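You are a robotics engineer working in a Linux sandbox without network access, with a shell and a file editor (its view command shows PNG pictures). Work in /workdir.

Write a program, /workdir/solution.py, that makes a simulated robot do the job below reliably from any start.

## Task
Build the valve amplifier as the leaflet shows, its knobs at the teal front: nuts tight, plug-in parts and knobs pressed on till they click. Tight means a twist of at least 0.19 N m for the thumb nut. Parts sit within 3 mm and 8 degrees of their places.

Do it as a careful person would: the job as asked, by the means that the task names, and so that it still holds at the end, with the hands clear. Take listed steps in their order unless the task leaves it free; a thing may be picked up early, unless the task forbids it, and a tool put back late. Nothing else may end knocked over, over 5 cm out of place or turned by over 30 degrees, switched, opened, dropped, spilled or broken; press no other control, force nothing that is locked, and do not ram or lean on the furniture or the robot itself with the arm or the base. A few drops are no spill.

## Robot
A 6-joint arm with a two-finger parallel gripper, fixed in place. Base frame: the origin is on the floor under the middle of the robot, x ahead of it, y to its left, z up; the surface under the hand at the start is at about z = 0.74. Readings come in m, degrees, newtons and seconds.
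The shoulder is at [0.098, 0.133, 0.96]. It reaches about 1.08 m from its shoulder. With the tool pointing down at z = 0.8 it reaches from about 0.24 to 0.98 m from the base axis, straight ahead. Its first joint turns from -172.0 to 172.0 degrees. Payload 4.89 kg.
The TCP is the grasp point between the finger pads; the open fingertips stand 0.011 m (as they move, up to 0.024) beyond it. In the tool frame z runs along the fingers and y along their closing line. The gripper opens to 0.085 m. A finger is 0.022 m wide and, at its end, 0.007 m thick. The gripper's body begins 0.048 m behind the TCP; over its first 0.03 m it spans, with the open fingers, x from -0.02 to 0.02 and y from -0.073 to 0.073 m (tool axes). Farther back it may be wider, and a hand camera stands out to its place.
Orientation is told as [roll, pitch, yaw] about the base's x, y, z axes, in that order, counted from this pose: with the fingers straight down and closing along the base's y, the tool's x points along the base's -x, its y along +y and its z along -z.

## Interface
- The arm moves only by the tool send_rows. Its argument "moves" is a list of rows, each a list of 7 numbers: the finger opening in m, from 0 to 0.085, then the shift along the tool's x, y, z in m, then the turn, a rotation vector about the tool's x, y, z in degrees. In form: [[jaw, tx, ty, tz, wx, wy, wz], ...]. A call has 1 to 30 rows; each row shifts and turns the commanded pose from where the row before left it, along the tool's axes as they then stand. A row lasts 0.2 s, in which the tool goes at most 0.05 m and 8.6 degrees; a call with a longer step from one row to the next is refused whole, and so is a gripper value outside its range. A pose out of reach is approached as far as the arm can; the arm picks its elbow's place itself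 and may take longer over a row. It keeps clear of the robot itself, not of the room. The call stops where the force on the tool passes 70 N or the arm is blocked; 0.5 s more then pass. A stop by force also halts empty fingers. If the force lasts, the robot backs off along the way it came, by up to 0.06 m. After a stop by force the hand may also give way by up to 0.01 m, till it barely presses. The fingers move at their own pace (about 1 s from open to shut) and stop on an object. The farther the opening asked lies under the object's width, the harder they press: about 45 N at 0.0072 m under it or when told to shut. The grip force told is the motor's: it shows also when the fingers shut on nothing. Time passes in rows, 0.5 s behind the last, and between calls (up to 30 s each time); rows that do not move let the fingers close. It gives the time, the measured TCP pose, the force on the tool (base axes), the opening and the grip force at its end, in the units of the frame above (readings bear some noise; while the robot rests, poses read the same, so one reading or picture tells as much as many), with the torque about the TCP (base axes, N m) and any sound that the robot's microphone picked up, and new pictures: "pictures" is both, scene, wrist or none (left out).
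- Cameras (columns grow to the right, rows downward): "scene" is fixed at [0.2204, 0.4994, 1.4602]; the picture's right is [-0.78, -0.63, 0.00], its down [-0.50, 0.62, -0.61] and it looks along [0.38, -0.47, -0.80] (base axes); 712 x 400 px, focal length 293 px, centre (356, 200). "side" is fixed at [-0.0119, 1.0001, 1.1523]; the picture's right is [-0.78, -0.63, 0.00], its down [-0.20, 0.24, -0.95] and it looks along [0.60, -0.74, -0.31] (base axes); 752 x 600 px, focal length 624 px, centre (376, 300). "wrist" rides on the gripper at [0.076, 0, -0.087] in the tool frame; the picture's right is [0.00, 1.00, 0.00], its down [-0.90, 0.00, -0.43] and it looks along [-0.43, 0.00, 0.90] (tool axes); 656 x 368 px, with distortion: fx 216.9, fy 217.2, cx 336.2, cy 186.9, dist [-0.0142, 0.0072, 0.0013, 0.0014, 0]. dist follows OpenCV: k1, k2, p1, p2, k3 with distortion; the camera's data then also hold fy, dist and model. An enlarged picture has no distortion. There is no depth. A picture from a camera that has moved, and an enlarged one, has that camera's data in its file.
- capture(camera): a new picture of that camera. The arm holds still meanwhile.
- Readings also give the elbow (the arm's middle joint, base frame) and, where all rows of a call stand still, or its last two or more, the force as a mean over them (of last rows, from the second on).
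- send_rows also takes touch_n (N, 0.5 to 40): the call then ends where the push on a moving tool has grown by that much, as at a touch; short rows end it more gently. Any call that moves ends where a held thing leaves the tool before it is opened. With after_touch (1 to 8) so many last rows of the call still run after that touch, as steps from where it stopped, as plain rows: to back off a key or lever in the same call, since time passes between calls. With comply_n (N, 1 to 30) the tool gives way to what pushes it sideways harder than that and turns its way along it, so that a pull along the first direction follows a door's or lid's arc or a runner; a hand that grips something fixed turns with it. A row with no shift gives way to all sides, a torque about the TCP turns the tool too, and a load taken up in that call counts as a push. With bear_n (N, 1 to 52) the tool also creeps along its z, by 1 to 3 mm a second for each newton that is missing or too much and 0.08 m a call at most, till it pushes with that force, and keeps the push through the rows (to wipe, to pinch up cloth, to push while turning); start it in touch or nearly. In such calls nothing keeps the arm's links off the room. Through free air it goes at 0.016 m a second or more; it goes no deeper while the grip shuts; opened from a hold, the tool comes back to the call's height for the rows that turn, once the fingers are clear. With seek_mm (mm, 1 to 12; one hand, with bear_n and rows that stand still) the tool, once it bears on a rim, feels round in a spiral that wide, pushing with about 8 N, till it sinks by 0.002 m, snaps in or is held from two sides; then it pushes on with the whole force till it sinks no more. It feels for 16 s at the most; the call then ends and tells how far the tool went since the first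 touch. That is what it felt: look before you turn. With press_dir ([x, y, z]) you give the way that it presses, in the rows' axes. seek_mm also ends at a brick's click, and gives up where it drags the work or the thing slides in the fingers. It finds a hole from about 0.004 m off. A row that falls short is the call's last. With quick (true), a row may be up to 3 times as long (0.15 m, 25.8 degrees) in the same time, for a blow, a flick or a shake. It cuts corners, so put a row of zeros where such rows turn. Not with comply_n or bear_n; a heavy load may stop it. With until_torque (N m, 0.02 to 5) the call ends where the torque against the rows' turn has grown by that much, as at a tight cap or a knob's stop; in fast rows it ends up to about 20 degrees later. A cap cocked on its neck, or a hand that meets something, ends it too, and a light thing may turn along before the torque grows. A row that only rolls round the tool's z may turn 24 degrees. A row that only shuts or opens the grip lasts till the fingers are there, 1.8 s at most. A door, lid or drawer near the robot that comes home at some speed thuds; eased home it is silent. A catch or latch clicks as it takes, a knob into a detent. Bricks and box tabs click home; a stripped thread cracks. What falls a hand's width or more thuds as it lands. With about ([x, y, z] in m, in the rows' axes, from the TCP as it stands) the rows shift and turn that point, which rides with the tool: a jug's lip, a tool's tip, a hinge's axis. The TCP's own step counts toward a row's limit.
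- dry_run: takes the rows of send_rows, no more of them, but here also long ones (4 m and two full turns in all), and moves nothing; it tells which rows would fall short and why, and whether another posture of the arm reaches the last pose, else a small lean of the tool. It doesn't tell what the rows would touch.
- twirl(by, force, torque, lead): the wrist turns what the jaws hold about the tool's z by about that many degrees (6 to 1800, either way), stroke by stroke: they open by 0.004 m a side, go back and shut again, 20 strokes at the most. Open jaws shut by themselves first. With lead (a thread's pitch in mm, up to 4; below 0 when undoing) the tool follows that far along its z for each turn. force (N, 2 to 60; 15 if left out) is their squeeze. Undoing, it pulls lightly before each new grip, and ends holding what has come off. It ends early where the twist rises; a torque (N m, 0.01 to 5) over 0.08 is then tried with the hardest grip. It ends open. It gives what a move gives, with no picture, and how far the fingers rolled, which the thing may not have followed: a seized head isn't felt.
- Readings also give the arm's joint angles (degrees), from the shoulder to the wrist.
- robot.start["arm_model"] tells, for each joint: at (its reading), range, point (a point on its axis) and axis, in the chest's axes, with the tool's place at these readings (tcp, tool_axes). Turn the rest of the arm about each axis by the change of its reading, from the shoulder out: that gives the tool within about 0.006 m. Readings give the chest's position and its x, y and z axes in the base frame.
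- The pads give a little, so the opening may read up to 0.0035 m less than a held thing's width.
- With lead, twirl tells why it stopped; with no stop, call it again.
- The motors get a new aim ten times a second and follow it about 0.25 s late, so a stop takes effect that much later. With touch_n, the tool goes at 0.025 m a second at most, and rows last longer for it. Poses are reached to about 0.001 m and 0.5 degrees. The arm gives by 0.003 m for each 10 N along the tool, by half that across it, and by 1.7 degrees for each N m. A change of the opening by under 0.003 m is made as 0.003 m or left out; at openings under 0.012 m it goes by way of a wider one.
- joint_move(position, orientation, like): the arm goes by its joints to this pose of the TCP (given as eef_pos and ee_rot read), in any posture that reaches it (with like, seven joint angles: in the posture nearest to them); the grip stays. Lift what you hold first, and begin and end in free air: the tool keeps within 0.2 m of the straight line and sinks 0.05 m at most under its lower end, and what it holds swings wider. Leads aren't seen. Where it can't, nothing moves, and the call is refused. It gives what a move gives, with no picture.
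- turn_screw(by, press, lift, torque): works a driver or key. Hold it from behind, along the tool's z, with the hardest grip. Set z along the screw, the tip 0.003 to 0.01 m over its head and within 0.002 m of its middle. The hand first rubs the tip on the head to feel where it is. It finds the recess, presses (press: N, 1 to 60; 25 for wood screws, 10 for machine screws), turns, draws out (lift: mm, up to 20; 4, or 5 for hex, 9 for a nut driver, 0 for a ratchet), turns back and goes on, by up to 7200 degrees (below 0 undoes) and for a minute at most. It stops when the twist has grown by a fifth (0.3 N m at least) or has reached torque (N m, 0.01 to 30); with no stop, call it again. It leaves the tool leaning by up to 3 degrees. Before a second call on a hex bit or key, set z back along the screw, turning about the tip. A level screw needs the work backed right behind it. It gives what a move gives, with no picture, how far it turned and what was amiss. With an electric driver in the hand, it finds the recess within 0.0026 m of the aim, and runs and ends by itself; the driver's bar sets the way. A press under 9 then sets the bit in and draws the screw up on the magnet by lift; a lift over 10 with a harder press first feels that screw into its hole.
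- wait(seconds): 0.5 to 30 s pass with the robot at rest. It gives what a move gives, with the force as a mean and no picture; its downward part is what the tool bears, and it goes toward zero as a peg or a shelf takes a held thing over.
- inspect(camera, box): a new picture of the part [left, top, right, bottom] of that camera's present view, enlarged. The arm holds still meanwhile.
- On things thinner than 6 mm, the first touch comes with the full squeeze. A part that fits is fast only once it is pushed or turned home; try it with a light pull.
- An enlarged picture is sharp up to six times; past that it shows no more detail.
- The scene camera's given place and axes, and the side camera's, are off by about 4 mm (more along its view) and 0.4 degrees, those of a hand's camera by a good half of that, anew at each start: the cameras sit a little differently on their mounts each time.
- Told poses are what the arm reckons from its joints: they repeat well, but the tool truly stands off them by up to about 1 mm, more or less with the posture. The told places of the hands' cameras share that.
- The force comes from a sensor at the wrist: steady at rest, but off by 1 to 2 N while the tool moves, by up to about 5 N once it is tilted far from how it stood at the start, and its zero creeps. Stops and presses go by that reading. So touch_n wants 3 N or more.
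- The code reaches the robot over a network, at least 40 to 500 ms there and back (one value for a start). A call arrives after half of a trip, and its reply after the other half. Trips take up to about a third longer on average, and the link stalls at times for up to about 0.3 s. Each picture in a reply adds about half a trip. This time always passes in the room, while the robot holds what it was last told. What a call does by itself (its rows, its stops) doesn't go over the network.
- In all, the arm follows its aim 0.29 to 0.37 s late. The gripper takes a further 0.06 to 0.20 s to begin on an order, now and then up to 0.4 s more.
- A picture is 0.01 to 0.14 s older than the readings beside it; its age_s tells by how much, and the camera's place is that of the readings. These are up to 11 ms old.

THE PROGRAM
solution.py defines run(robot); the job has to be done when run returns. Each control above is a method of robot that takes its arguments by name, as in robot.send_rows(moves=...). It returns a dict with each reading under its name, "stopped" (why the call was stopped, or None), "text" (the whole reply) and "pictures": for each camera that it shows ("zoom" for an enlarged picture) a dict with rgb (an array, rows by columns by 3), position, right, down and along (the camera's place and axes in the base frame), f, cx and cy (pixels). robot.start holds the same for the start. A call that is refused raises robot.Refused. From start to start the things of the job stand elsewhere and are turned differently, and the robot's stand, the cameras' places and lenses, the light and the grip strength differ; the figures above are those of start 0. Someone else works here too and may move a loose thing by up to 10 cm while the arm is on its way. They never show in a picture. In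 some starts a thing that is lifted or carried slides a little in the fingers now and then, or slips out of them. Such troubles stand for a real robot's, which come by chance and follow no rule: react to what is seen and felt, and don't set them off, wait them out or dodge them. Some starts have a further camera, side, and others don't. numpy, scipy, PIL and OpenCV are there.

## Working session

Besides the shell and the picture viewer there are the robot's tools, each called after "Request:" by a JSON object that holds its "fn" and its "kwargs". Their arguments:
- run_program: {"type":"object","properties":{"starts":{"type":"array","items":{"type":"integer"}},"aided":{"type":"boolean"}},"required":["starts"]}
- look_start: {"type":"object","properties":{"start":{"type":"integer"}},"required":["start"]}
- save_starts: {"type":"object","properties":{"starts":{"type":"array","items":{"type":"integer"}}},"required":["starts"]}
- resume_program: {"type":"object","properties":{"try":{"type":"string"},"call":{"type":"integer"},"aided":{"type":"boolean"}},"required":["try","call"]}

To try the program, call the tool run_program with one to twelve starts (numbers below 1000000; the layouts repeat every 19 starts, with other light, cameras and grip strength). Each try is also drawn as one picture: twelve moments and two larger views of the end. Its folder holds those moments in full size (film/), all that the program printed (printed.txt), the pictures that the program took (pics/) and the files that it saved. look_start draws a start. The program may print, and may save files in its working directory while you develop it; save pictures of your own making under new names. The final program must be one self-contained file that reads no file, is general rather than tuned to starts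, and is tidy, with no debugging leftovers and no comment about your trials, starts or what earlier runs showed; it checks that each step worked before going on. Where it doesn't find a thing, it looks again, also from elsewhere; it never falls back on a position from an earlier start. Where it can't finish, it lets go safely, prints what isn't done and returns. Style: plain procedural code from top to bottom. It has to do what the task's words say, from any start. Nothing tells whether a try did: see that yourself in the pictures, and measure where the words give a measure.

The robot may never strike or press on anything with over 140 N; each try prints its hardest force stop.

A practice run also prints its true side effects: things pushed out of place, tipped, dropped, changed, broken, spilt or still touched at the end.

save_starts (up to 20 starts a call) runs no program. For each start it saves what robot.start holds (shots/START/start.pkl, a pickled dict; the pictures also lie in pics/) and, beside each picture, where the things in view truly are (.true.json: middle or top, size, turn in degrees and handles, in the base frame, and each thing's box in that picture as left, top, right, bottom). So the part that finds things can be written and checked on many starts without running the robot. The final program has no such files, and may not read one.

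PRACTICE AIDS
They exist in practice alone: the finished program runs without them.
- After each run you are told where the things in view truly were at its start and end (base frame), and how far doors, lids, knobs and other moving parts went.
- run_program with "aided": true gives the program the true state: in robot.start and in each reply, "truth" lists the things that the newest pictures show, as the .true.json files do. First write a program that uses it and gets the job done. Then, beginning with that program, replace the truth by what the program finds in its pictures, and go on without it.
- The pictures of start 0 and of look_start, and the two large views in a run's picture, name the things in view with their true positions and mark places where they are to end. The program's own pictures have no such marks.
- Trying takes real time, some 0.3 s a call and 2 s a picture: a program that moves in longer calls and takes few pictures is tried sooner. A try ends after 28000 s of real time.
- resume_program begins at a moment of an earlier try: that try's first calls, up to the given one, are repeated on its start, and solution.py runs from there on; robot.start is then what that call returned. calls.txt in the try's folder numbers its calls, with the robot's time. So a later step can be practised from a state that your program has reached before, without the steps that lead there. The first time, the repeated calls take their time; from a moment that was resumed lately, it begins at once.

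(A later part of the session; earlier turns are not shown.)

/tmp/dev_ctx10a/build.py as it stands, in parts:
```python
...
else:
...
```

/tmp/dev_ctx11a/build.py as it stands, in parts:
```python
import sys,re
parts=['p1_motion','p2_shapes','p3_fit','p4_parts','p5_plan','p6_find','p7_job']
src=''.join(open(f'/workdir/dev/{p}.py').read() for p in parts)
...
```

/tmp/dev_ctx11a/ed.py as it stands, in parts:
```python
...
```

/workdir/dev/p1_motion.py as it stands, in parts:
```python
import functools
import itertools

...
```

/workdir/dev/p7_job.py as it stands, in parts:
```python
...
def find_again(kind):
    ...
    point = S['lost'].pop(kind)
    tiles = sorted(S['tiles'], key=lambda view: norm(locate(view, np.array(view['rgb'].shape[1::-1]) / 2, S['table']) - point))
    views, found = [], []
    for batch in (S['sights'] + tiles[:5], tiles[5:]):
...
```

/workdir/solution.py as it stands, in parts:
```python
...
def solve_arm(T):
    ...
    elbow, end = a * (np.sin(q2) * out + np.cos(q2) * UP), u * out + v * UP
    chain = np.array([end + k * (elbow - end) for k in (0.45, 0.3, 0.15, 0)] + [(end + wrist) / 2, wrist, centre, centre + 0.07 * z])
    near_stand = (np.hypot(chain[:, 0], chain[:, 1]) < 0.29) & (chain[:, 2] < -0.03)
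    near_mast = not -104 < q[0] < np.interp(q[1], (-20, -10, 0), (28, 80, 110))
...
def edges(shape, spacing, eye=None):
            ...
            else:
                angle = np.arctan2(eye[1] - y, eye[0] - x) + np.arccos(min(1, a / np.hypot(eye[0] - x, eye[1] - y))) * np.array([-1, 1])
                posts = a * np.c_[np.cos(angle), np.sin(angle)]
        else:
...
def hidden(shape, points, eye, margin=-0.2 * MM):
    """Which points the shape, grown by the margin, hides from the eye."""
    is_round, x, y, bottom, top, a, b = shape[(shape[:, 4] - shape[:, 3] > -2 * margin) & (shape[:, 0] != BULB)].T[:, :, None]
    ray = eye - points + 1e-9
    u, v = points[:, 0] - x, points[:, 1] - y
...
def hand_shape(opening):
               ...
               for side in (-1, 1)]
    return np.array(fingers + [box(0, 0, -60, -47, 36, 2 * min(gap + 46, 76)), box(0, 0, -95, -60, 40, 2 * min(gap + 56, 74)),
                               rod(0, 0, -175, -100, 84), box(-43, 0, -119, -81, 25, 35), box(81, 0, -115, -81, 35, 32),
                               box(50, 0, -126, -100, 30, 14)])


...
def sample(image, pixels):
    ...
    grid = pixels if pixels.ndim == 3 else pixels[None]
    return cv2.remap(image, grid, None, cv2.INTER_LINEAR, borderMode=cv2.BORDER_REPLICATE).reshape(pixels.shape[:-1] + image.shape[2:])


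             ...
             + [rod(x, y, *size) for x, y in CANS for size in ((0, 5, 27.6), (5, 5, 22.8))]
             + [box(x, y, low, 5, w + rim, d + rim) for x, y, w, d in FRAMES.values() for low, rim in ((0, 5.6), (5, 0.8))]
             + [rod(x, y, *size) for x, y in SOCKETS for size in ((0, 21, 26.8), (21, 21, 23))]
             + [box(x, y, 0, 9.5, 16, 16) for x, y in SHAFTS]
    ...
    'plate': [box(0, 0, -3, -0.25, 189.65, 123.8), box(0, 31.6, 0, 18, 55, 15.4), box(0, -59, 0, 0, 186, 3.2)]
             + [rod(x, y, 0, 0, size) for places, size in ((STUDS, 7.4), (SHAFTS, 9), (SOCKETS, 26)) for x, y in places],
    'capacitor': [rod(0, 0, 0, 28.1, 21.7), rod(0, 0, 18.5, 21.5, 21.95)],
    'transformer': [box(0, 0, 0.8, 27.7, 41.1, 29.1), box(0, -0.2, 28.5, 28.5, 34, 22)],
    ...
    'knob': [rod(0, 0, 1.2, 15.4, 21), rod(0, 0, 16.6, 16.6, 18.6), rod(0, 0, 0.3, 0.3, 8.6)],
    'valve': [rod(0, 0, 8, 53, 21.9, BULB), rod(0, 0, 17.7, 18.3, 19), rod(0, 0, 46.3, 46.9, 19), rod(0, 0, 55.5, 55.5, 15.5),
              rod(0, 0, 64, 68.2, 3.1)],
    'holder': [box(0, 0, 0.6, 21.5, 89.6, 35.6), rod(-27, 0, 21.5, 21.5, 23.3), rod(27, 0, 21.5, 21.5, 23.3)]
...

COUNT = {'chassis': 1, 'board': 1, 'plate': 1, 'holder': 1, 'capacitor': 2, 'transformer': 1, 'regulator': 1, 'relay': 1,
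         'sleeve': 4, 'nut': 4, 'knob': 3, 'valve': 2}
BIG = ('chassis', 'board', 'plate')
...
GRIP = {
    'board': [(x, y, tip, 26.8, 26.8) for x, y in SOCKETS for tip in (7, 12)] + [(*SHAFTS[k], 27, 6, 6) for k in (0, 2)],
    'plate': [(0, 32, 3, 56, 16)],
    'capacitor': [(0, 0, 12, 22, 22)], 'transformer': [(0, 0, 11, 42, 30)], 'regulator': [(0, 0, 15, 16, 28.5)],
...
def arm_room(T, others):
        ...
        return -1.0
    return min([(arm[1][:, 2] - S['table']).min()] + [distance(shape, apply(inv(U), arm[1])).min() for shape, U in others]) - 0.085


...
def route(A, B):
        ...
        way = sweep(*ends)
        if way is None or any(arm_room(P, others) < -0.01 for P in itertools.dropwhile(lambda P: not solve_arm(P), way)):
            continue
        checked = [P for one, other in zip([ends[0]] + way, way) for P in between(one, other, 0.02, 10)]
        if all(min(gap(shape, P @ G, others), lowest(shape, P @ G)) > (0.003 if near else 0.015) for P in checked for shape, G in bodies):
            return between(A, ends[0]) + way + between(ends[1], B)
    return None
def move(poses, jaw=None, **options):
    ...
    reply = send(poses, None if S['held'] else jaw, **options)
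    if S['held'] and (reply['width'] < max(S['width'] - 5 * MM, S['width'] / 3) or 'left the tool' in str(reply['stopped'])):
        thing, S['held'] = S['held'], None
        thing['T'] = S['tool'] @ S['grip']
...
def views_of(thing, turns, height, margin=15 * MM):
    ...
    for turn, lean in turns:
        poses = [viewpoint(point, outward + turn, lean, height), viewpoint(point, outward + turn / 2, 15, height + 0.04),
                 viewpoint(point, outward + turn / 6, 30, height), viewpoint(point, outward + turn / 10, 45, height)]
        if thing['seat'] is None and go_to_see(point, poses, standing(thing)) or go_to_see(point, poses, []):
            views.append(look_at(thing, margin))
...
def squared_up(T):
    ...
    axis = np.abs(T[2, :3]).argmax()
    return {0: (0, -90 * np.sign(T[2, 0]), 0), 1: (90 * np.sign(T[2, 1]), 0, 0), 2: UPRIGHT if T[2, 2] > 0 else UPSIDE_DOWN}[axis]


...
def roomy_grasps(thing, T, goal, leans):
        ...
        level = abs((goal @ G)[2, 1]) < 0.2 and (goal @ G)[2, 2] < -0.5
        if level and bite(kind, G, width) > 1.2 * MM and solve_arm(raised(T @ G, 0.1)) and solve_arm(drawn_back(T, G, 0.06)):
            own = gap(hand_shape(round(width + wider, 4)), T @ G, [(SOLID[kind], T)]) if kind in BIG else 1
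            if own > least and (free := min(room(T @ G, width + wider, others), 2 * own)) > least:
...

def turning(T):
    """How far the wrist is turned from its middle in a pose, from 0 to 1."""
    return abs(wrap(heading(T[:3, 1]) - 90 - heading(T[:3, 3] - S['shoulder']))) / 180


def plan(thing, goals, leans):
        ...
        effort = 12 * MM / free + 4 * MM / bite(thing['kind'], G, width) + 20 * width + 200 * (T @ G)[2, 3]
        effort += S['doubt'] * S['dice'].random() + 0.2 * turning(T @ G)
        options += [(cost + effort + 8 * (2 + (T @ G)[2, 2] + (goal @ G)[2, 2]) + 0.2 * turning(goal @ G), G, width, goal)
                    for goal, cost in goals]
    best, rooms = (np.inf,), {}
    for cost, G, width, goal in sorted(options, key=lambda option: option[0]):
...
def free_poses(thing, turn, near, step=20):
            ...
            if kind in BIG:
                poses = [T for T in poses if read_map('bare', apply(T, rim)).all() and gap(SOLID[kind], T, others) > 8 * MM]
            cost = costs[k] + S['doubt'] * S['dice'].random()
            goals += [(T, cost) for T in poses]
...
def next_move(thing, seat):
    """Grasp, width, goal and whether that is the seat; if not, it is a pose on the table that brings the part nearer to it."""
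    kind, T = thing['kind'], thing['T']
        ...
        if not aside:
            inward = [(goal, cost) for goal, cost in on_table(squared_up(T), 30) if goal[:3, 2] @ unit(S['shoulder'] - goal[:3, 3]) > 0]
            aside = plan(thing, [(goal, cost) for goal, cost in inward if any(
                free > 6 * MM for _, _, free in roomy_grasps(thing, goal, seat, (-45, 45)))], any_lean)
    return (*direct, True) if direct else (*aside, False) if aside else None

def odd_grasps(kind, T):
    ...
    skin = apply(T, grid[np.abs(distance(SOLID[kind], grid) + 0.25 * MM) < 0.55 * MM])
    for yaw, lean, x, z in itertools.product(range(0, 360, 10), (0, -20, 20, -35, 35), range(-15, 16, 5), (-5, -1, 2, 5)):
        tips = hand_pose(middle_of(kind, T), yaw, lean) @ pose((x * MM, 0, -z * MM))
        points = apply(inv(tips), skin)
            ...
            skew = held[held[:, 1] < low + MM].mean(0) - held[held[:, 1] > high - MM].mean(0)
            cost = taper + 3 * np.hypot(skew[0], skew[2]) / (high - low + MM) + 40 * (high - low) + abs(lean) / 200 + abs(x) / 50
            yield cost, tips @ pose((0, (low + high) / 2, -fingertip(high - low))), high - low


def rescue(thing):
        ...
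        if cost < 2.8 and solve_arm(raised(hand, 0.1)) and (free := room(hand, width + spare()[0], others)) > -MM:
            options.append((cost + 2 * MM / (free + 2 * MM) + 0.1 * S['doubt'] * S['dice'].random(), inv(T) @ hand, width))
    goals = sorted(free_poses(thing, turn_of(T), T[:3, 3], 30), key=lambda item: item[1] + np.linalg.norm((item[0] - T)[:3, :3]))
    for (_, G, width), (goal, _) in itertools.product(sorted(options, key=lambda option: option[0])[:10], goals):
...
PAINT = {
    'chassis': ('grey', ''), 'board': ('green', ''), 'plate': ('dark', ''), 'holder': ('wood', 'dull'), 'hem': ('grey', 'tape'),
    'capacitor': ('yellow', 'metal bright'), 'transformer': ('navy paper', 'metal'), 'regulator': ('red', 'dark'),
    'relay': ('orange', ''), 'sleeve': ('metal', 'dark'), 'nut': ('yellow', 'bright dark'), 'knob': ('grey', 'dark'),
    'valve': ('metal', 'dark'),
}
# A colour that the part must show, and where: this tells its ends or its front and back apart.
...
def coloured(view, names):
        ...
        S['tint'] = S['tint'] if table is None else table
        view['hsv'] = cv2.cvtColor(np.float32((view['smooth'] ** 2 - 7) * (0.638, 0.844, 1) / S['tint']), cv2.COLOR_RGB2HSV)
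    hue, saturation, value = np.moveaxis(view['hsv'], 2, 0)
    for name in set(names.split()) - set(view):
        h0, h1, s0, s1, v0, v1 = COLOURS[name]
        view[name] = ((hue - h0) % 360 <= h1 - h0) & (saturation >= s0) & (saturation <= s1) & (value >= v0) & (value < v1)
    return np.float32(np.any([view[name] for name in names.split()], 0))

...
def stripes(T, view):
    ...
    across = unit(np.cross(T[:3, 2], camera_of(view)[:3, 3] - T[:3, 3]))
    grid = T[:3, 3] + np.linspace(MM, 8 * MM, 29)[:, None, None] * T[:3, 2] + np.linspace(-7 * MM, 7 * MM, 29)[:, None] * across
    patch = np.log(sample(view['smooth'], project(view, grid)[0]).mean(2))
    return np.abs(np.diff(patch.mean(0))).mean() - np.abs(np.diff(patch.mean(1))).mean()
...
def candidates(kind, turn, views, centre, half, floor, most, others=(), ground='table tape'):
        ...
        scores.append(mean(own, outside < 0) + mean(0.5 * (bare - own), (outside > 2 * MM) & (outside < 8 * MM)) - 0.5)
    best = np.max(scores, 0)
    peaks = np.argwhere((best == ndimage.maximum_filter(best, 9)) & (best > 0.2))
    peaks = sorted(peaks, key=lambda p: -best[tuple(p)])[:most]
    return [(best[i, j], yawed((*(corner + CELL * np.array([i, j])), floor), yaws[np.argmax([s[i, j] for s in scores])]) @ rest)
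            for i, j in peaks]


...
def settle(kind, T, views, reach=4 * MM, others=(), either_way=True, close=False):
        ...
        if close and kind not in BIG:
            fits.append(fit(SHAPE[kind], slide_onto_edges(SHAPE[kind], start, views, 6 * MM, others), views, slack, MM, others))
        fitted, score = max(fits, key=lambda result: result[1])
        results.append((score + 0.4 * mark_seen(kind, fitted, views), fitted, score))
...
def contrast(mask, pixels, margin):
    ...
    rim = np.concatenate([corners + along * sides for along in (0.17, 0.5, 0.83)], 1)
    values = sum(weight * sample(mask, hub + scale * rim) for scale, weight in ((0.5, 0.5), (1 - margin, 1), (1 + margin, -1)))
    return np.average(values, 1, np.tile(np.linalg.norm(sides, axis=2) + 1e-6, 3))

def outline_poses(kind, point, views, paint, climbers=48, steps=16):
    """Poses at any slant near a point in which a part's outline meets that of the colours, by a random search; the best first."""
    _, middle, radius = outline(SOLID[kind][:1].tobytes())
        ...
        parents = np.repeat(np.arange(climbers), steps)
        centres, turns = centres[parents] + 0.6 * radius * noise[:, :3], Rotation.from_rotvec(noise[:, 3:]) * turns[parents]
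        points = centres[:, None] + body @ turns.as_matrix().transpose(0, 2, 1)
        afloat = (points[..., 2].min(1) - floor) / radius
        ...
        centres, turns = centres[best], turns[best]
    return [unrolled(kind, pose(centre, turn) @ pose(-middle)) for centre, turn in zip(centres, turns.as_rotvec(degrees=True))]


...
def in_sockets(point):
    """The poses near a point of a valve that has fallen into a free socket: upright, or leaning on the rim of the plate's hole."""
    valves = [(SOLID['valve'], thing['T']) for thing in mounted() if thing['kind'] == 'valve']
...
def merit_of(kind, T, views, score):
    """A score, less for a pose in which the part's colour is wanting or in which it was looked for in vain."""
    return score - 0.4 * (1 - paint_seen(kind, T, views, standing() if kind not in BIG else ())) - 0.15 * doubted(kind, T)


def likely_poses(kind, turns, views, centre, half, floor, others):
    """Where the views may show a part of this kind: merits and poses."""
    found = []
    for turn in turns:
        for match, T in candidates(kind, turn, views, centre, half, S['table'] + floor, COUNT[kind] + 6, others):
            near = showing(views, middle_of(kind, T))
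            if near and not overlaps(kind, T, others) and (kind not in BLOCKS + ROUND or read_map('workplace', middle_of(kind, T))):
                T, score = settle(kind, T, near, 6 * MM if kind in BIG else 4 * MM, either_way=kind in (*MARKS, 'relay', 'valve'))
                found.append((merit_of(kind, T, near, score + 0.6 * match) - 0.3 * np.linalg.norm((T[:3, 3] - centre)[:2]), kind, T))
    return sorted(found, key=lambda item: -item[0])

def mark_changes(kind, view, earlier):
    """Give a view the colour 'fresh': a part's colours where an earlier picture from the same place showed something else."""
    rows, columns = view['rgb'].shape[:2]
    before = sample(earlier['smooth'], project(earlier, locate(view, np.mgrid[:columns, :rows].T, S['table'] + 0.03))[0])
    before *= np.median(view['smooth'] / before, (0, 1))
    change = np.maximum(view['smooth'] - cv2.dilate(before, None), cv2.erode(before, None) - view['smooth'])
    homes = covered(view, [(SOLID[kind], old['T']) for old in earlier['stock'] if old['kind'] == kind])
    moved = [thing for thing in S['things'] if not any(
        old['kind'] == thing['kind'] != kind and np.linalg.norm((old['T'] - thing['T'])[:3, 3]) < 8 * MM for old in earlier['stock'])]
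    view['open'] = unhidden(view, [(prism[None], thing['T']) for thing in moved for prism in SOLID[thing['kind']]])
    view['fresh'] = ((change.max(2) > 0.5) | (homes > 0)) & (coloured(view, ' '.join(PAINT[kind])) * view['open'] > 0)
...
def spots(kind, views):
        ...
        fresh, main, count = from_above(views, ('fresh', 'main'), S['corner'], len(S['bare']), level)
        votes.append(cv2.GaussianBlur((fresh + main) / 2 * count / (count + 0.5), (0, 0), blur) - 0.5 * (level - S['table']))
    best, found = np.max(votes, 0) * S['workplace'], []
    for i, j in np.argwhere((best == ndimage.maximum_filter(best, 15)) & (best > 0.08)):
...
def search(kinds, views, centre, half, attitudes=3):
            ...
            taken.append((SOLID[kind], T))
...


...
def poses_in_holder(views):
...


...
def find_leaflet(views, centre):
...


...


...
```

```bash
cd /workdir; cat > /tmp/tidy1.py <<'E'
exec(open('/workdir/dev/ed.py').read())
f='p1_motion'
sub(f,"""    chain = np.array([end + k * (elbow - end) for k in (0.45, 0.3, 0.15, 0)] + [(end + wrist) / 2, wrist, centre, centre + 0.07 * z])
""","""    forearm = [end + k * (elbow - end) for k in (0.45, 0.3, 0.15, 0)]
    chain = np.array(forearm + [(end + wrist) / 2, wrist, centre, centre + 0.07 * z])
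""")
f='p2_shapes'
sub(f,"""                angle = np.arctan2(eye[1] - y, eye[0] - x) + np.arccos(min(1, a / np.hypot(eye[0] - x, eye[1] - y))) * np.array([-1, 1])
""","""                spread = np.arccos(min(1, a / np.hypot(eye[0] - x, eye[1] - y)))
                angle = np.arctan2(eye[1] - y, eye[0] - x) + np.array([-spread, spread])
""")
sub(f,"""    is_round, x, y, bottom, top, a, b = shape[(shape[:, 4] - shape[:, 3] > -2 * margin) & (shape[:, 0] != BULB)].T[:, :, None]
""","""    opaque = (shape[:, 4] - shape[:, 3] > -2 * margin) & (shape[:, 0] != BULB)
    is_round, x, y, bottom, top, a, b = shape[opaque].T[:, :, None]
""")
sub(f,"""    return np.array(fingers + [box(0, 0, -60, -47, 36, 2 * min(gap + 46, 76)), box(0, 0, -95, -60, 40, 2 * min(gap + 56, 74)),
                               rod(0, 0, -175, -100, 84), box(-43, 0, -119, -81, 25, 35), box(81, 0, -115, -81, 35, 32),
                               box(50, 0, -126, -100, 30, 14)])
""","""    body = [box(0, 0, -60, -47, 36, 2 * min(gap + 46, 76)), box(0, 0, -95, -60, 40, 2 * min(gap + 56, 74)),
            rod(0, 0, -175, -100, 84), box(-43, 0, -119, -81, 25, 35)]
    camera = [box(81, 0, -115, -81, 35, 32), box(50, 0, -126, -100, 30, 14)]
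    return np.array(fingers + body + camera)
""")
f='p3_fit'
sub(f,"""    return cv2.remap(image, grid, None, cv2.INTER_LINEAR, borderMode=cv2.BORDER_REPLICATE).reshape(pixels.shape[:-1] + image.shape[2:])
""","""    values = cv2.remap(image, grid, None, cv2.INTER_LINEAR, borderMode=cv2.BORDER_REPLICATE)
    return values.reshape(pixels.shape[:-1] + image.shape[2:])
""")
f='p4_parts'
sub(f,"""for x, y, w, d in FRAMES.values() for low, rim in ((0, 5.6), (5, 0.8))]""","""for x, y, w, d in FRAMES.values()
                for low, rim in ((0, 5.6), (5, 0.8))]""")
sub(f,"""((STUDS, 7.4), (SHAFTS, 9), (SOCKETS, 26)) for x, y in places],""","""((STUDS, 7.4), (SHAFTS, 9), (SOCKETS, 26))
                for x, y in places],""")
sub(f,""" rod(0, 0, 55.5, 55.5, 15.5),
              rod(0, 0, 64""","""
              rod(0, 0, 55.5, 55.5, 15.5), rod(0, 0, 64""")
sub(f,""" 'relay': 1,
         'sleeve': 4""","""
         'relay': 1, 'sleeve': 4""")
sub(f,"""for tip in (7, 12)] + [(*SHAFTS[k]""","""for tip in (7, 12)]
             + [(*SHAFTS[k]""")
f='p5_plan'
sub(f,"""    return min([(arm[1][:, 2] - S['table']).min()] + [distance(shape, apply(inv(U), arm[1])).min() for shape, U in others]) - 0.085
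""","""    gaps = [distance(shape, apply(inv(U), arm[1])).min() for shape, U in others]
    return min([arm[1][:, 2].min() - S['table']] + gaps) - 0.085
""")
sub(f,"""        if way is None or any(arm_room(P, others) < -0.01 for P in itertools.dropwhile(lambda P: not solve_arm(P), way)):
""","""        if not way or any(arm_room(P, others) < -0.01 for P in itertools.dropwhile(lambda P: not solve_arm(P), way)):
""")
sub(f,"""        if all(min(gap(shape, P @ G, others), lowest(shape, P @ G)) > (0.003 if near else 0.015) for P in checked for shape, G in bodies):
""","""        gaps = (min(gap(shape, P @ G, others), lowest(shape, P @ G)) for P in checked for shape, G in bodies)
        if all(free > (0.003 if near else 0.015) for free in gaps):
""")
sub(f,"""    if S['held'] and (reply['width'] < max(S['width'] - 5 * MM, S['width'] / 3) or 'left the tool' in str(reply['stopped'])):
""","""    gone = 'left the tool' in str(reply['stopped'])
    if S['held'] and (gone or reply['width'] < max(S['width'] - 5 * MM, S['width'] / 3)):
""")
sub(f,"""        poses = [viewpoint(point, outward + turn, lean, height), viewpoint(point, outward + turn / 2, 15, height + 0.04),
                 viewpoint(point, outward + turn / 6, 30, height), viewpoint(point, outward + turn / 10, 45, height)]
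""","""        choices = (turn, lean, height), (turn / 2, 15, height + 0.04), (turn / 6, 30, height), (turn / 10, 45, height)
        poses = [viewpoint(point, outward + yaw, *rest) for yaw, *rest in choices]
""")
sub(f,"""    return {0: (0, -90 * np.sign(T[2, 0]), 0), 1: (90 * np.sign(T[2, 1]), 0, 0), 2: UPRIGHT if T[2, 2] > 0 else UPSIDE_DOWN}[axis]
""","""    sign = np.sign(T[2, axis])
    return [(0, -90 * sign, 0), (90 * sign, 0, 0), UPRIGHT if sign > 0 else UPSIDE_DOWN][axis]
""")
sub(f,"""        if level and bite(kind, G, width) > 1.2 * MM and solve_arm(raised(T @ G, 0.1)) and solve_arm(drawn_back(T, G, 0.06)):
""","""        firm = level and bite(kind, G, width) > 1.2 * MM
        if firm and solve_arm(raised(T @ G, 0.1)) and solve_arm(drawn_back(T, G, 0.06)):
""")
sub(f,"""        effort += S['doubt'] * S['dice'].random() + 0.2 * turning(T @ G)
        options += [(cost + effort + 8 * (2 + (T @ G)[2, 2] + (goal @ G)[2, 2]) + 0.2 * turning(goal @ G), G, width, goal)
                    for goal, cost in goals]
""","""        effort += S['doubt'] * S['dice'].random() + strain(T @ G)
        options += [(cost + effort + strain(goal @ G), G, width, goal) for goal, cost in goals]
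""")
sub(f,'''def turning(T):
    """How far the wrist is turned from its middle in a pose, from 0 to 1."""
    return abs(wrap(heading(T[:3, 1]) - 90 - heading(T[:3, 3] - S['shoulder']))) / 180
''','''def strain(T):
    """The cost of a pose of the hand: it grows as the hand leans and as the wrist turns from its middle."""
    return 8 * (1 + T[2, 2]) + 0.2 * abs(wrap(heading(T[:3, 1]) - 90 - heading(T[:3, 3] - S['shoulder']))) / 180
''')
sub(f,"""                poses = [T for T in poses if read_map('bare', apply(T, rim)).all() and gap(SOLID[kind], T, others) > 8 * MM]
""","""                poses = [T for T in poses if read_map('bare', apply(T, rim)).all()]
                poses = [T for T in poses if gap(SOLID[kind], T, others) > 8 * MM]
""")
sub(f,'''    """Grasp, width, goal and whether that is the seat; if not, it is a pose on the table that brings the part nearer to it."""''',
'''    """Grasp, width, goal and whether the goal is the seat; if not, it is a handier pose on the table."""''')
sub(f,"""            inward = [(goal, cost) for goal, cost in on_table(squared_up(T), 30) if goal[:3, 2] @ unit(S['shoulder'] - goal[:3, 3]) > 0]
            aside = plan(thing, [(goal, cost) for goal, cost in inward if any(
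                free > 6 * MM for _, _, free in roomy_grasps(thing, goal, seat, (-45, 45)))], any_lean)
""","""            handy = [(goal, cost) for goal, cost in on_table(squared_up(T), 30)
                     if goal[:3, 2] @ unit(S['shoulder'] - goal[:3, 3]) > 0
                     and any(free > 6 * MM for _, _, free in roomy_grasps(thing, goal, seat, (-45, 45)))]
            aside = plan(thing, handy, any_lean)
""")
sub(f,"""    for yaw, lean, x, z in itertools.product(range(0, 360, 10), (0, -20, 20, -35, 35), range(-15, 16, 5), (-5, -1, 2, 5)):
""","""    leans, shifts, depths = (0, -20, 20, -35, 35), range(-15, 16, 5), (-5, -1, 2, 5)
    for yaw, lean, x, z in itertools.product(range(0, 360, 10), leans, shifts, depths):
""")
sub(f,"""            cost = taper + 3 * np.hypot(skew[0], skew[2]) / (high - low + MM) + 40 * (high - low) + abs(lean) / 200 + abs(x) / 50
            yield cost, tips @ pose((0, (low + high) / 2, -fingertip(high - low))), high - low
""","""            width = high - low
            cost = taper + 3 * np.hypot(skew[0], skew[2]) / (width + MM) + 40 * width + abs(lean) / 200 + abs(x) / 50
            yield cost, tips @ pose((0, (low + high) / 2, -fingertip(width))), width
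""")
sub(f,"""            options.append((cost + 2 * MM / (free + 2 * MM) + 0.1 * S['doubt'] * S['dice'].random(), inv(T) @ hand, width))
""","""            cost += 2 * MM / (free + 2 * MM) + 0.1 * S['doubt'] * S['dice'].random()
            options.append((cost, inv(T) @ hand, width))
""")
f='p6_find'
sub(f,"""    'chassis': ('grey', ''), 'board': ('green', ''), 'plate': ('dark', ''), 'holder': ('wood', 'dull'), 'hem': ('grey', 'tape'),
    'capacitor': ('yellow', 'metal bright'), 'transformer': ('navy paper', 'metal'), 'regulator': ('red', 'dark'),
    'relay': ('orange', ''), 'sleeve': ('metal', 'dark'), 'nut': ('yellow', 'bright dark'), 'knob': ('grey', 'dark'),
    'valve': ('metal', 'dark'),
""","""    'chassis': ('grey', ''), 'board': ('green', ''), 'plate': ('dark', ''), 'holder': ('wood', 'dull'),
    'capacitor': ('yellow', 'metal bright'), 'transformer': ('navy paper', 'metal'), 'regulator': ('red', 'dark'),
    'relay': ('orange', ''), 'sleeve': ('metal', 'dark'), 'nut': ('yellow', 'bright dark'), 'knob': ('grey', 'dark'),
    'valve': ('metal', 'dark'), 'hem': ('grey', 'tape'),
""")
sub(f,"""        view['hsv'] = cv2.cvtColor(np.float32((view['smooth'] ** 2 - 7) * (0.638, 0.844, 1) / S['tint']), cv2.COLOR_RGB2HSV)
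""","""        balanced = (view['smooth'] ** 2 - 7) * (0.638, 0.844, 1) / S['tint']
        view['hsv'] = cv2.cvtColor(np.float32(balanced), cv2.COLOR_RGB2HSV)
""")
sub(f,"""        view[name] = ((hue - h0) % 360 <= h1 - h0) & (saturation >= s0) & (saturation <= s1) & (value >= v0) & (value < v1)
""","""        in_hue = (hue - h0) % 360 <= h1 - h0
        view[name] = in_hue & (saturation >= s0) & (saturation <= s1) & (value >= v0) & (value < v1)
""")
sub(f,"""    grid = T[:3, 3] + np.linspace(MM, 8 * MM, 29)[:, None, None] * T[:3, 2] + np.linspace(-7 * MM, 7 * MM, 29)[:, None] * across
""","""    axis = T[:3, 3] + np.linspace(MM, 8 * MM, 29)[:, None, None] * T[:3, 2]
    grid = axis + np.linspace(-7 * MM, 7 * MM, 29)[:, None] * across
""")
sub(f,"""    best = np.max(scores, 0)
""","""    best, best_yaw = np.max(scores, 0), np.array(yaws)[np.argmax(scores, 0)]
""")
sub(f,"""    return [(best[i, j], yawed((*(corner + CELL * np.array([i, j])), floor), yaws[np.argmax([s[i, j] for s in scores])]) @ rest)
            for i, j in peaks]
""","""    return [(best[i, j], yawed((*(corner + CELL * np.array([i, j])), floor), best_yaw[i, j]) @ rest) for i, j in peaks]
""")
sub(f,"""            fits.append(fit(SHAPE[kind], slide_onto_edges(SHAPE[kind], start, views, 6 * MM, others), views, slack, MM, others))
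""","""            slid = slide_onto_edges(SHAPE[kind], start, views, 6 * MM, others)
            fits.append(fit(SHAPE[kind], slid, views, slack, MM, others))
""")
sub(f,"""    values = sum(weight * sample(mask, hub + scale * rim) for scale, weight in ((0.5, 0.5), (1 - margin, 1), (1 + margin, -1)))
""","""    rings = (0.5, 0.5), (1 - margin, 1), (1 + margin, -1)
    values = sum(weight * sample(mask, hub + scale * rim) for scale, weight in rings)
""")
sub(f,'''    """Poses at any slant near a point in which a part's outline meets that of the colours, by a random search; the best first."""''',
'''    """Poses near a point in which a part's outline meets that of the colours, by a random search; the best first."""''')
sub(f,"""        centres, turns = centres[parents] + 0.6 * radius * noise[:, :3], Rotation.from_rotvec(noise[:, 3:]) * turns[parents]
""","""        centres = centres[parents] + 0.6 * radius * noise[:, :3]
        turns = Rotation.from_rotvec(noise[:, 3:]) * turns[parents]
""")
sub(f,"""    return [unrolled(kind, pose(centre, turn) @ pose(-middle)) for centre, turn in zip(centres, turns.as_rotvec(degrees=True))]
""","""    poses = [pose(centre, turn) @ pose(-middle) for centre, turn in zip(centres, turns.as_rotvec(degrees=True))]
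    return [unrolled(kind, T) for T in poses]
""")
sub(f,'''    """The poses near a point of a valve that has fallen into a free socket: upright, or leaning on the rim of the plate's hole."""''',
'''    """The poses near a point of a valve that has fallen into a free socket, upright or leaning on the plate."""''')
sub(f,"""    return score - 0.4 * (1 - paint_seen(kind, T, views, standing() if kind not in BIG else ())) - 0.15 * doubted(kind, T)
""","""    paint = paint_seen(kind, T, views, () if kind in BIG else standing())
    return score - 0.4 * (1 - paint) - 0.15 * doubted(kind, T)
""")
sub(f,"""    found = []
    for turn in turns:
""","""    found, reach, either_way = [], 6 * MM if kind in BIG else 4 * MM, kind in (*MARKS, 'relay', 'valve')
    for turn in turns:
""")
sub(f,"""            if near and not overlaps(kind, T, others) and (kind not in BLOCKS + ROUND or read_map('workplace', middle_of(kind, T))):
                T, score = settle(kind, T, near, 6 * MM if kind in BIG else 4 * MM, either_way=kind in (*MARKS, 'relay', 'valve'))
                found.append((merit_of(kind, T, near, score + 0.6 * match) - 0.3 * norm((T[:3, 3] - centre)[:2]), kind, T))
""","""            at_hand = kind not in BLOCKS + ROUND or read_map('workplace', middle_of(kind, T))
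            if near and at_hand and not overlaps(kind, T, others):
                T, score = settle(kind, T, near, reach, (), either_way)
                merit = merit_of(kind, T, near, score + 0.6 * match) - 0.3 * norm((T[:3, 3] - centre)[:2])
                found.append((merit, kind, T))
""")
sub(f,'''    """Give a view the colour 'fresh': a part's colours where an earlier picture from the same place showed something else."""''',
'''    """Give a view the colour 'fresh': a part's colours where an earlier picture from there showed something else."""''')
sub(f,"""    before = sample(earlier['smooth'], project(earlier, locate(view, np.mgrid[:columns, :rows].T, S['table'] + 0.03))[0])
""","""    points = locate(view, np.mgrid[:columns, :rows].T, S['table'] + 0.03)
    before = sample(earlier['smooth'], project(earlier, points)[0])
""")
sub(f,"""    moved = [thing for thing in S['things'] if not any(
        old['kind'] == thing['kind'] != kind and norm((old['T'] - thing['T'])[:3, 3]) < 8 * MM for old in earlier['stock'])]
""","""    same = lambda old, thing: old['kind'] == thing['kind'] != kind and norm((old['T'] - thing['T'])[:3, 3]) < 8 * MM
    moved = [thing for thing in S['things'] if not any(same(old, thing) for old in earlier['stock'])]
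""")
sub(f,"""        votes.append(cv2.GaussianBlur((fresh + main) / 2 * count / (count + 0.5), (0, 0), blur) - 0.5 * (level - S['table']))
""","""        agreed = (fresh + main) / 2 * count / (count + 0.5)
        votes.append(cv2.GaussianBlur(agreed, (0, 0), blur) - 0.5 * (level - S['table']))
""")
sub(f,"""            S['things'].append({'kind': kind, 'T': T, 'seat': None, 'known': attitudes == 1 and kind in ('sleeve', 'nut', 'knob', 'valve')})
""","""            known = attitudes == 1 and kind in ('sleeve', 'nut', 'knob', 'valve')
            S['things'].append({'kind': kind, 'T': T, 'seat': None, 'known': known})
""")
sub(f,"""    found = [(fit(SHAPE['valve'], T, showing(views, T[:3, 3]), (1, 1, 0, 0, 0, 0), 2 * MM, standing())[1], T) for T in holes()]
    return [(merit_of('valve', T, views, score + (0.5 if mounted() else 1)), 'valve', T) for score, T in found]
""","""    found = []
    for T in holes():
        score = fit(SHAPE['valve'], T, showing(views, T[:3, 3]), (1, 1, 0, 0, 0, 0), 2 * MM, standing())[1]
        found.append((merit_of('valve', T, views, score + (0.5 if mounted() else 1)), 'valve', T))
    return found
""")
sub(f,"""        T = yawed(T[:3, 3], heading(T[:3, 0]) + (180 if apply(inv(T), centre)[1] > 0 else 0)) @ pose((0, -9 * MM, 0), (60, 0, 0))
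""","""        yaw = heading(T[:3, 0]) + (180 if apply(inv(T), centre)[1] > 0 else 0)
        T = yawed(T[:3, 3], yaw) @ pose((0, -9 * MM, 0), (60, 0, 0))
""")
sub(f,"""                      for row in range(0, len(blob), 3) for run, in ndimage.find_objects(ndimage.label(blob[row:row + 3].any(0))[0])]
            clutter.append((np.array(strips), pose((*(S['corner'] + CELL * np.array([rows.start, columns.start])), S['table']))))
""","""                      for row in range(0, len(blob), 3)
                      for run, in ndimage.find_objects(ndimage.label(blob[row:row + 3].any(0))[0])]
            corner = S['corner'] + CELL * np.array([rows.start, columns.start])
            clutter.append((np.array(strips), pose((*corner, S['table']))))
""")
f='p7_job'
sub(f,"""            thing['T'] = fit(SHAPE[thing['kind']], thing['T'], showing(views, thing['T'][:3, 3], 6), slack, calibrate=True)[0]
""","""            near = showing(views, thing['T'][:3, 3], 6)
            thing['T'] = fit(SHAPE[thing['kind']], thing['T'], near, slack, calibrate=True)[0]
""")
sub(f,'''    """Look for a part that has gone: by what has changed since earlier pictures, the nearest first, or else by its colours."""''',
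'''    """Look for a part that has gone: by what has changed since earlier pictures, or else by its colours."""''')
sub(f,"""    tiles = sorted(S['tiles'], key=lambda view: norm(locate(view, np.array(view['rgb'].shape[1::-1]) / 2, S['table']) - point))
""","""    middle = lambda view: locate(view, np.array(view['rgb'].shape[1::-1]) / 2, S['table'])
    tiles = sorted(S['tiles'], key=lambda view: norm(middle(view) - point))
""")
sub(f,'''    """The parts of this kind that are still to be used, the best to begin with first; they are looked for if none is known."""''',
'''    """The parts of this kind that are still to be used, the handiest first; they are looked for if none is known."""''')
sub(f,"""    T, score = kind == 'valve' and settle_in_holder(T, views) or settle(kind, T, views, 4 * MM, others, either_way, close=True)
""","""    in_holder = kind == 'valve' and settle_in_holder(T, views)
    T, score = in_holder or settle(kind, T, views, 4 * MM, others, either_way, close=True)
""")
sub(f,'''    """The relay's pose with its printed face as the top; where no print shows, the likeliest face that can't be seen."""''',
'''    """The relay's pose with its printed face as the top; where no print shows, the likeliest hidden face is."""''')
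sub(f,"""        poses = [viewpoint(point, heading(-T[:3, 2]) + off, lean, height, slant) for off in (0, -25, 25) for height in (0.15, 0.19)
                 for lean, slant in ((0, 45), (-15, 50), (20, 20), (45, 0))]
""","""        poses = [viewpoint(point, heading(-T[:3, 2]) + off, lean, height, slant) for off in (0, -25, 25)
                 for height in (0.15, 0.19) for lean, slant in ((0, 45), (-15, 50), (20, 20), (45, 0))]
""")
sub(f,'''    """The held part's pose in the tool frame as the camera sees it, its score, and the score of the pose started from."""''',
'''    """The held part's pose in the tool frame as the camera sees it, its score, and that of the pose started from."""''')
sub(f,"""    fits = [fit(shape, pads @ pose(turn=(0, swing, 0)) @ inv(pads) @ view['tool'] @ start, [view], slack, pivot=pads) for swing in swings]
""","""    poses = [pads @ pose(turn=(0, swing, 0)) @ inv(pads) @ view['tool'] @ start for swing in swings]
    fits = [fit(shape, T, [view], slack, pivot=pads) for T in poses]
""")
sub(f,"""    S['held'], S['width'], S['grip'] = thing, reply['width'], inv(G @ pose(miss[:3, 3] * (1, 0, 1), turn_of(miss) * (0, 1, 0)))
""","""    S['held'], S['width'] = thing, reply['width']
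    S['grip'] = inv(G @ pose(miss[:3, 3] * (1, 0, 1), turn_of(miss) * (0, 1, 0)))
""")
sub(f,"""    goals = [goal for goal, _ in sorted(free_poses(thing, squared_up(origin), S['tool'][:3, 3]), key=lambda item: item[1])]
""","""    places = sorted(free_poses(thing, squared_up(origin), S['tool'][:3, 3]), key=lambda item: item[1])
""")
sub(f,"""    for goal in goals + [origin] if awkward or S['doubt'] > 2 else [origin]:
        hand = goal @ inv(S['grip'])
        if goal is origin or room(hand, S['width'] + 16 * MM, standing(thing)) > MM and solve_arm(raised(hand, 0.09)):
            return set_down(goal)
""","""    for goal, _ in places if awkward or S['doubt'] > 2 else ():
        hand = goal @ inv(S['grip'])
        if room(hand, S['width'] + 16 * MM, standing(thing)) > MM and solve_arm(raised(hand, 0.09)):
            return set_down(goal)
    return set_down(origin)
""")
sub(f,'''def check_assembly(seat, hover):
    """With a part in the hand, see where the assembly now is; a large part is held aside for that."""
    deck, thing = top_deck(), S['held']
    if thing['kind'] in BIG:
        points = apply(deck['T'], outline(SOLID[deck['kind']])[0][::4])
        options = [raised(hover @ pose((x, y, 0)), z) for x in (0, -0.06, 0.06) for y in (-0.17, -0.12, 0.12, 0.17) for z in (0.03, 0.08)]
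        options = [T for T in options if room(T, S['width'], standing(thing)) > 0.01 and gap(SOLID[thing['kind']], T @ S['grip'], standing(thing)) > 0.01]
        lens = dict(S['lens'], centre=np.array([S['lens']['cx'], S['lens']['cy']]), on_hand=True, opening=S['width'])
        sight = lambda T: in_sight(dict(lens, told=T @ S['mount'], tool=T), points, [(SOLID[thing['kind']], T @ S['grip'])]).mean()
        hover = max(options, key=sight, default=hover)
    travel(hover)
''','''def held_aside(hover, deck):
    """The pose beside this one from which the large part in the hand hides the least of the deck."""
    shape, others, options = SOLID[S['held']['kind']], standing(S['held']), []
    points = apply(deck['T'], outline(SOLID[deck['kind']])[0][::4])
    lens = dict(S['lens'], centre=np.array([S['lens']['cx'], S['lens']['cy']]), on_hand=True, opening=S['width'])
    for x, y, z in itertools.product((0, -0.06, 0.06), (-0.17, -0.12, 0.12, 0.17), (0.03, 0.08)):
        T = raised(hover @ pose((x, y, 0)), z)
        if room(T, S['width'], others) > 0.01 and gap(shape, T @ S['grip'], others) > 0.01:
            seen = in_sight(dict(lens, told=T @ S['mount'], tool=T), points, [(shape, T @ S['grip'])])
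            options.append((seen.mean(), T))
    return max(options, key=lambda option: option[0], default=(0, hover))[1]


def check_assembly(seat, hover):
    """With a part in the hand, see where the assembly now is."""
    deck, thing = top_deck(), S['held']
    travel(held_aside(hover, deck) if thing['kind'] in BIG else hover)
''')
sub(f,"""    S.update(robot=robot, things=[], clutter=[], rests=[], lost={}, refuted=[], held=None, jaw=OPEN, table=0.74, centre=None,
             tint=np.array([85.0, 115.0, 140.0]), twist=np.eye(4), certainty=np.diag(np.array([1.5, 1.5, 4, 0.4, 0.4, 0.4]) ** -2.0),
             looks=1, surveys=0, tiles=[], studied=None, step=None, dice=np.random.default_rng(0))
""","""    S.update(robot=robot, held=None, jaw=OPEN, step=None, studied=None, dice=np.random.default_rng(0),
             things=[], clutter=[], rests=[], lost={}, refuted=[], table=0.74, centre=None,
             tiles=[], surveys=0, looks=1, tint=np.array([85.0, 115.0, 140.0]),
             twist=np.eye(4), certainty=np.diag(np.array([1.5, 1.5, 4, 0.4, 0.4, 0.4]) ** -2.0))
""")
E
python3 /tmp/tidy1.py; python3 dev/build.py final;  awk 'length>120{print FNR": "$0}' solution.py; cat dev/offline.py; cat dev/mock.py | head -50
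```

```text
1851 lines
import sys,glob,pickle,os,time
os.makedirs('/tmp/off',exist_ok=True);os.chdir('/tmp/off')
exec(open('/workdir/solution.py').read())
np.set_printoptions(precision=3,suppress=True,linewidth=200)
def log(*a): pass
def setup(n):
    d=pickle.load(open(glob.glob(f'/workdir/runs/01[12]_start{n}/data.pkl')[0],'rb'))
    class R: start=d['start']
    S.clear();S.update(robot=R, things=[], clutter=[], rests=[], kind='board', lost={}, refuted=[], held=None, jaw=OPEN, table=0.74, tint=np.array([85.0, 115.0, 140.0]),twist=np.eye(4), certainty=np.diag(np.array([1.5, 1.5, 4, 0.4, 0.4, 0.4]) ** -2.0), looks=1, surveys=0, tiles=[], sights=[], studied=None,dice=np.random.default_rng(0),doubt=0,cramped=False,misled=0)
    learn_arm(d['start']);note(d['start']);return d
def do_survey(n):
    global move,take_tiles
    d=setup(n);m0=move;k=[0]
    def move(*a,**kw): k[0]+=1;return {'pictures':{'wrist':d['wide'][0]}}
    take_tiles=lambda places:[make_view(p,True) for p in d['tiles']]
    t=t1=time.time();survey();c=S['centre'];move=m0
    tc=np.mean([t['centre'] for t in d['truth'] if t['name'] in('amplifier board','top plate','amplifier chassis')],0)
    L=[T for s,T in S['clutter'] if s is SOLID['leaflet']]
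    pl=[t for t in S['things'] if t['kind']=='plate'][0]
    print(n,'kit err',round(np.linalg.norm((c-tc)[:2])*1000),'looks',k[0],'things',len(S['things']),'leaf',[np.round(apply(inv(yawed(T[:3,3],heading(T[:3,0]))),pl['T'][:3,3])*1000) for T in L],'t',round(t1-t),round(time.time()-t1))
    print('   ',[(t['kind'][:3],squared_up(t['T']),round(min(np.linalg.norm(middle_of(t['kind'],t['T'])-u['centre']) for u in d['truth'])*1000,1)) for t in S['things'] if t['kind'] in BLOCKS])
    pickle.dump({k:S[k] for k in ('things','clutter','rests','bare','corner','workplace','twist','centre')},open(f'/tmp/sv{n}.pkl','wb'))
rt=lambda a,b: route(a,b) or detour(a,b)
def do_plan(n,turn=0):
    setup(n);S.update(pickle.load(open(f'/tmp/sv{n}.pkl','rb')));S['aim']=hand_pose(S['centre']*(.7,.7,0)+(0,0,1.05),heading(S['centre']))
    ch=loose('chassis')[0];ch['seat']=np.eye(4);S['chassis']=ch['T'];out=[];t0=time.time();tr=0
    for t in S['things']:
        if t['kind'] in('relay','capacitor','regulator'): t['T']=yawed(middle_of(t['kind'],t['T']),turn)@pose(-middle_of(t['kind'],t['T']))@t['T'] if turn%180==0 or t['kind']=='relay' else t['T']
    for kind,*p in STEPS:
        seat=pose(np.array(p)*MM);s=kind[:3]
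        for i in range(5):
            th=loose(kind)[0]
            try: G,w,goal,direct=next_move(th,S['chassis']@seat)
            except TypeError as e: s+='!!';break
            lean=np.degrees(np.arccos(np.clip(-(th['T']@G)[2,2],-1,1)));fr=room(th['T']@G,w+.014,standing(th))*1000;fg=room(goal@G,w+.004,standing(th))*1000
            if lean>5 or not direct or min(fr,fg)<3: s+=f"({lean:.0f},{fr:.0f},{fg:.0f})"
            t1=time.time()
            if rt(S['aim'],raised(th['T']@G,.06)) is None: s+='?a'
            S.update(held=th,grip=inv(G),width=w)
            if rt(raised(th['T']@G,.04),raised(goal@G,FITS[kind][0]*MM if direct else .025)) is None: s+='?b'
            tr+=time.time()-t1
            S['held']=None;th['T']=goal;S['aim']=S['tool']=raised(goal@G,.06)
            if direct: th['seat']=inv(S['chassis'])@goal;break
        if len(s)>3: out.append(s)
    print(n,f't{time.time()-t0:.0f}/{tr:.0f}',' '.join(out),flush=True)
if __name__=='__main__':
    for n in range(int(sys.argv[2]),19,2):
        do_survey(n) if sys.argv[1]=='s' else do_plan(n,int(sys.argv[3]))
# thin kinematic mock: only for catching crashes
import sys,pickle,numpy as np,os,cv2
from scipy.spatial.transform import Rotation as Rt
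n=int(sys.argv[1]) if len(sys.argv)>1 else 8
import glob
d=pickle.load(open(glob.glob(f'/workdir/runs/01[12]_start{n}/data.pkl')[0],'rb'))
D=np.diag([-1.,1,-1])
class R:
    class Refused(Exception): pass
    start=d['start']
    def __init__(s):
        s.T=np.eye(4);s.T[:3,:3]=Rt.from_euler('xyz',s.start['ee_rot'],degrees=True).as_matrix()@D;s.T[:3,3]=s.start['eef_pos'];s.w=.085
        p=s.start['pictures']['wrist'];C=np.eye(4);C[:3,:3]=np.array([p['right'],p['down'],p['along']]).T;C[:3,3]=p['position'];s.M=np.linalg.inv(s.T)@C
    def rep(s,**k): return dict(eef_pos=s.T[:3,3].tolist(),ee_rot=Rt.from_matrix(s.T[:3,:3]@D).as_euler('xyz',degrees=True).tolist(),contact_force=[0,0,0],ft_torque=[0,0,0],width=s.w,grip_force=0,stopped=None,text='',clock=0,**{'joint angles':[0]*7},**k)
    def send_rows(s,moves,**k):
        assert 1<=len(moves)<=30
        for m in moves:
            assert np.linalg.norm(m[1:4])<=.05 and np.linalg.norm(m[4:])<=8.6,m
            X=np.eye(4);X[:3,:3]=Rt.from_rotvec(m[4:],degrees=True).as_matrix();X[:3,3]=m[1:4];s.T=s.T@X;s.w=max(m[0],.02)
        return s.rep()
    def twirl(s,**k): return s.rep()
    def wait(s,**k): return s.rep()
    def inspect(s,camera,box):
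        C=s.T@s.M;k=368/(box[3]-box[1]);p=s.start['pictures']['wrist']
        return {'pictures':{'zoom':dict(rgb=np.full((368,int(k*(box[2]-box[0])),3),100,np.uint8),position=C[:3,3],right=C[:3,0],down=C[:3,1],along=C[:3,2],f=p['f']*k,cx=(p['cx']-box[0])*k,cy=(p['cy']-box[1])*k)}}
os.makedirs('/tmp/mock',exist_ok=True);os.chdir('/tmp/mock')
g={};exec(open('/workdir/solution.py').read(),g);g['run'](R())
```

```bash
cd /workdir; python3 - <<'E'
exec(open('/workdir/dev/ed.py').read())
sub('p1_motion','import functools\n','''"""Builds the valve amplifier from its kit.

The parts are found in pictures of the hand's camera by their colours and measured by fitting their edges. Each is
looked at again before it is gripped, turned upright on the table if need be, brought over its seat and put home by
feel. A step that goes wrong starts anew from what the camera then shows.
"""
import functools
''')
sub('p1_motion','''S = {}
''','''# What is known in this run. The main entries:
#   tool, aim, jaw     the hand's measured and commanded poses, and the commanded opening
#   held, grip, width  the part in the hand, its pose in the tool frame and its width there
#   things             the parts found, each with its kind, its pose T, its seat once it is mounted, and whether it is
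#                      known which way round it lies
#   chassis            the pose of the assembly
#   clutter, rests     what else must be kept clear of
#   lost, refuted      where parts have gone missing, and the poses in which they were looked for in vain
#   tiles, sights      earlier pictures of the workplace and of the assembly, to tell what has changed
#   mount, twist       the camera's told place on the hand, and the correction of that
#   doubt, cramped     how often the present step has gone wrong, and whether tight grasps are allowed
S = {}
''')
E
sed -i 's/outline(SOLID\[th\[.kind.\]\].tobytes())/outline(SOLID[th["kind"]])/' dev/devlib.py
python3 dev/build.py; export OMP_NUM_THREADS=1; (python3 dev/offline.py s 0 > /tmp/o0.txt 2>&1 & python3 dev/offline.py s 1 > /tmp/o1.txt 2>&1; wait); cat /tmp/o0.txt /tmp/o1.txt | cut -c1-170; python3 dev/chk.py
```

```text
1973 lines
0 kit err 5 looks 1 things 22 leaf [array([ 61., -85.,  21.])] t 0 24
    [('rel', (0, np.float64(90.0), 0), np.float64(1.6)), ('reg', (0, np.float64(90.0), 0), np.float64(1.6)), ('tra', (0, 0, 0), np.float64(1.0))]
2 kit err 3 looks 1 things 22 leaf [array([ 79., -85.,  16.])] t 0 25
    [('reg', (0, np.float64(90.0), 0), np.float64(1.7)), ('rel', (0, np.float64(90.0), 0), np.float64(2.5)), ('tra', (0, 0, 0), np.float64(2.2))]
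4 kit err 2 looks 1 things 22 leaf [array([ 23., -94.,  17.])] t 0 25
    [('reg', (0, np.float64(90.0), 0), np.float64(0.8)), ('tra', (0, 0, 0), np.float64(0.2)), ('rel', (0, np.float64(90.0), 0), np.float64(0.6))]
6 kit err 4 looks 1 things 22 leaf [array([  53., -114.,   18.])] t 0 26
    [('rel', (0, np.float64(90.0), 0), np.float64(2.3)), ('reg', (0, np.float64(90.0), 0), np.float64(1.9)), ('tra', (0, 0, 0), np.float64(2.1))]
8 kit err 4 looks 1 things 22 leaf [array([ 27., -95.,  17.])] t 0 23
    [('reg', (0, np.float64(90.0), 0), np.float64(0.5)), ('rel', (0, np.float64(90.0), 0), np.float64(0.5)), ('tra', (0, 0, 0), np.float64(1.0))]
10 kit err 2 looks 1 things 22 leaf [array([ 50., -88.,  17.])] t 0 25
    [('reg', (0, np.float64(90.0), 0), np.float64(0.6)), ('tra', (0, 0, 0), np.float64(1.1)), ('rel', (0, np.float64(90.0), 0), np.float64(1.4))]
12 kit err 2 looks 1 things 22 leaf [array([ 43., -92.,  17.])] t 0 25
    [('rel', (0, np.float64(90.0), 0), np.float64(0.2)), ('reg', (0, np.float64(90.0), 0), np.float64(1.0)), ('tra', (0, 0, 0), np.float64(0.4))]
14 kit err 4 looks 1 things 22 leaf [array([ 44., -97.,  16.])] t 0 23
    [('rel', (0, np.float64(90.0), 0), np.float64(1.1)), ('reg', (0, np.float64(90.0), 0), np.float64(1.3)), ('tra', (0, 0, 0), np.float64(0.2))]
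16 kit err 2 looks 1 things 22 leaf [array([  38., -130.,   21.])] t 0 24
    [('rel', (0, np.float64(90.0), 0), np.float64(1.4)), ('reg', (0, np.float64(90.0), 0), np.float64(2.3)), ('tra', (0, 0, 0), np.float64(2.0))]
18 kit err 3 looks 1 things 22 leaf [array([ 36., -97.,  16.])] t 0 24
    [('rel', (0, np.float64(90.0), 0), np.float64(1.4)), ('reg', (0, np.float64(90.0), 0), np.float64(1.6)), ('tra', (0, 0, 0), np.float64(1.5))]
1 kit err 6 looks 1 things 22 leaf [array([  50., -118.,   18.])] t 0 24
    [('rel', (0, np.float64(90.0), 0), np.float64(0.9)), ('reg', (0, np.float64(90.0), 0), np.float64(1.3)), ('tra', (0, 0, 0), np.float64(1.9))]
3 kit err 3 looks 1 things 22 leaf [array([ -12., -108.,   16.])] t 0 25
    [('rel', (0, np.float64(90.0), 0), np.float64(1.2)), ('reg', (0, np.float64(90.0), 0), np.float64(1.9)), ('tra', (0, 0, 0), np.float64(1.6))]
5 kit err 3 looks 1 things 22 leaf [array([ 43., -93.,  18.])] t 0 26
    [('reg', (0, np.float64(90.0), 0), np.float64(0.8)), ('rel', (0, np.float64(90.0), 0), np.float64(0.2)), ('tra', (0, 0, 0), np.float64(0.4))]
7 kit err 3 looks 1 things 22 leaf [array([ 30., -89.,  12.])] t 0 25
    [('reg', (0, np.float64(90.0), 0), np.float64(6.7)), ('tra', (0, 0, 0), np.float64(5.1)), ('rel', (0, np.float64(90.0), 0), np.float64(4.3))]
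9 kit err 1 looks 1 things 22 leaf [array([ 11., -85.,  17.])] t 0 26
    [('rel', (0, np.float64(90.0), 0), np.float64(1.3)), ('reg', (0, np.float64(90.0), 0), np.float64(0.3)), ('tra', (0, 0, 0), np.float64(0.6))]
11 kit err 2 looks 1 things 22 leaf [array([ 48., -83.,  19.])] t 0 23
    [('reg', (0, np.float64(90.0), 0), np.float64(0.5)), ('tra', (0, 0, 0), np.float64(0.7)), ('rel', (0, np.float64(90.0), 0), np.float64(0.8))]
13 kit err 2 looks 1 things 22 leaf [array([  34., -102.,   18.])] t 0 23
    [('rel', (0, np.float64(90.0), 0), np.float64(0.5)), ('reg', (0, np.float64(90.0), 0), np.float64(0.8)), ('tra', (0, 0, 0), np.float64(0.8))]
15 kit err 1 looks 1 things 22 leaf [array([ 38., -81.,  15.])] t 0 25
    [('rel', (0, np.float64(90.0), 0), np.float64(0.9)), ('reg', (0, np.float64(90.0), 0), np.float64(0.6)), ('tra', (0, 0, 0), np.float64(1.2))]
17 kit err 4 looks 1 things 22 leaf [array([  44., -102.,   15.])] t 0 24
    [('rel', (0, np.float64(90.0), 0), np.float64(0.8)), ('reg', (0, np.float64(90.0), 0), np.float64(1.4)), ('tra', (0, 0, 0), np.float64(1.4))]
1 [('amplifier chassis', 5), ('radio valve', 7), ('radio valve', 6)] [] 13
7 [('amplifier board', 6), ('spacer sleeve', 5), ('transformer', 5), ('finned regulator', 7), ('can capacitor', 5), ('control knob', 6), ('control knob', 5)] [] 9
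14 [('radio valve', 5)] [] 14
```

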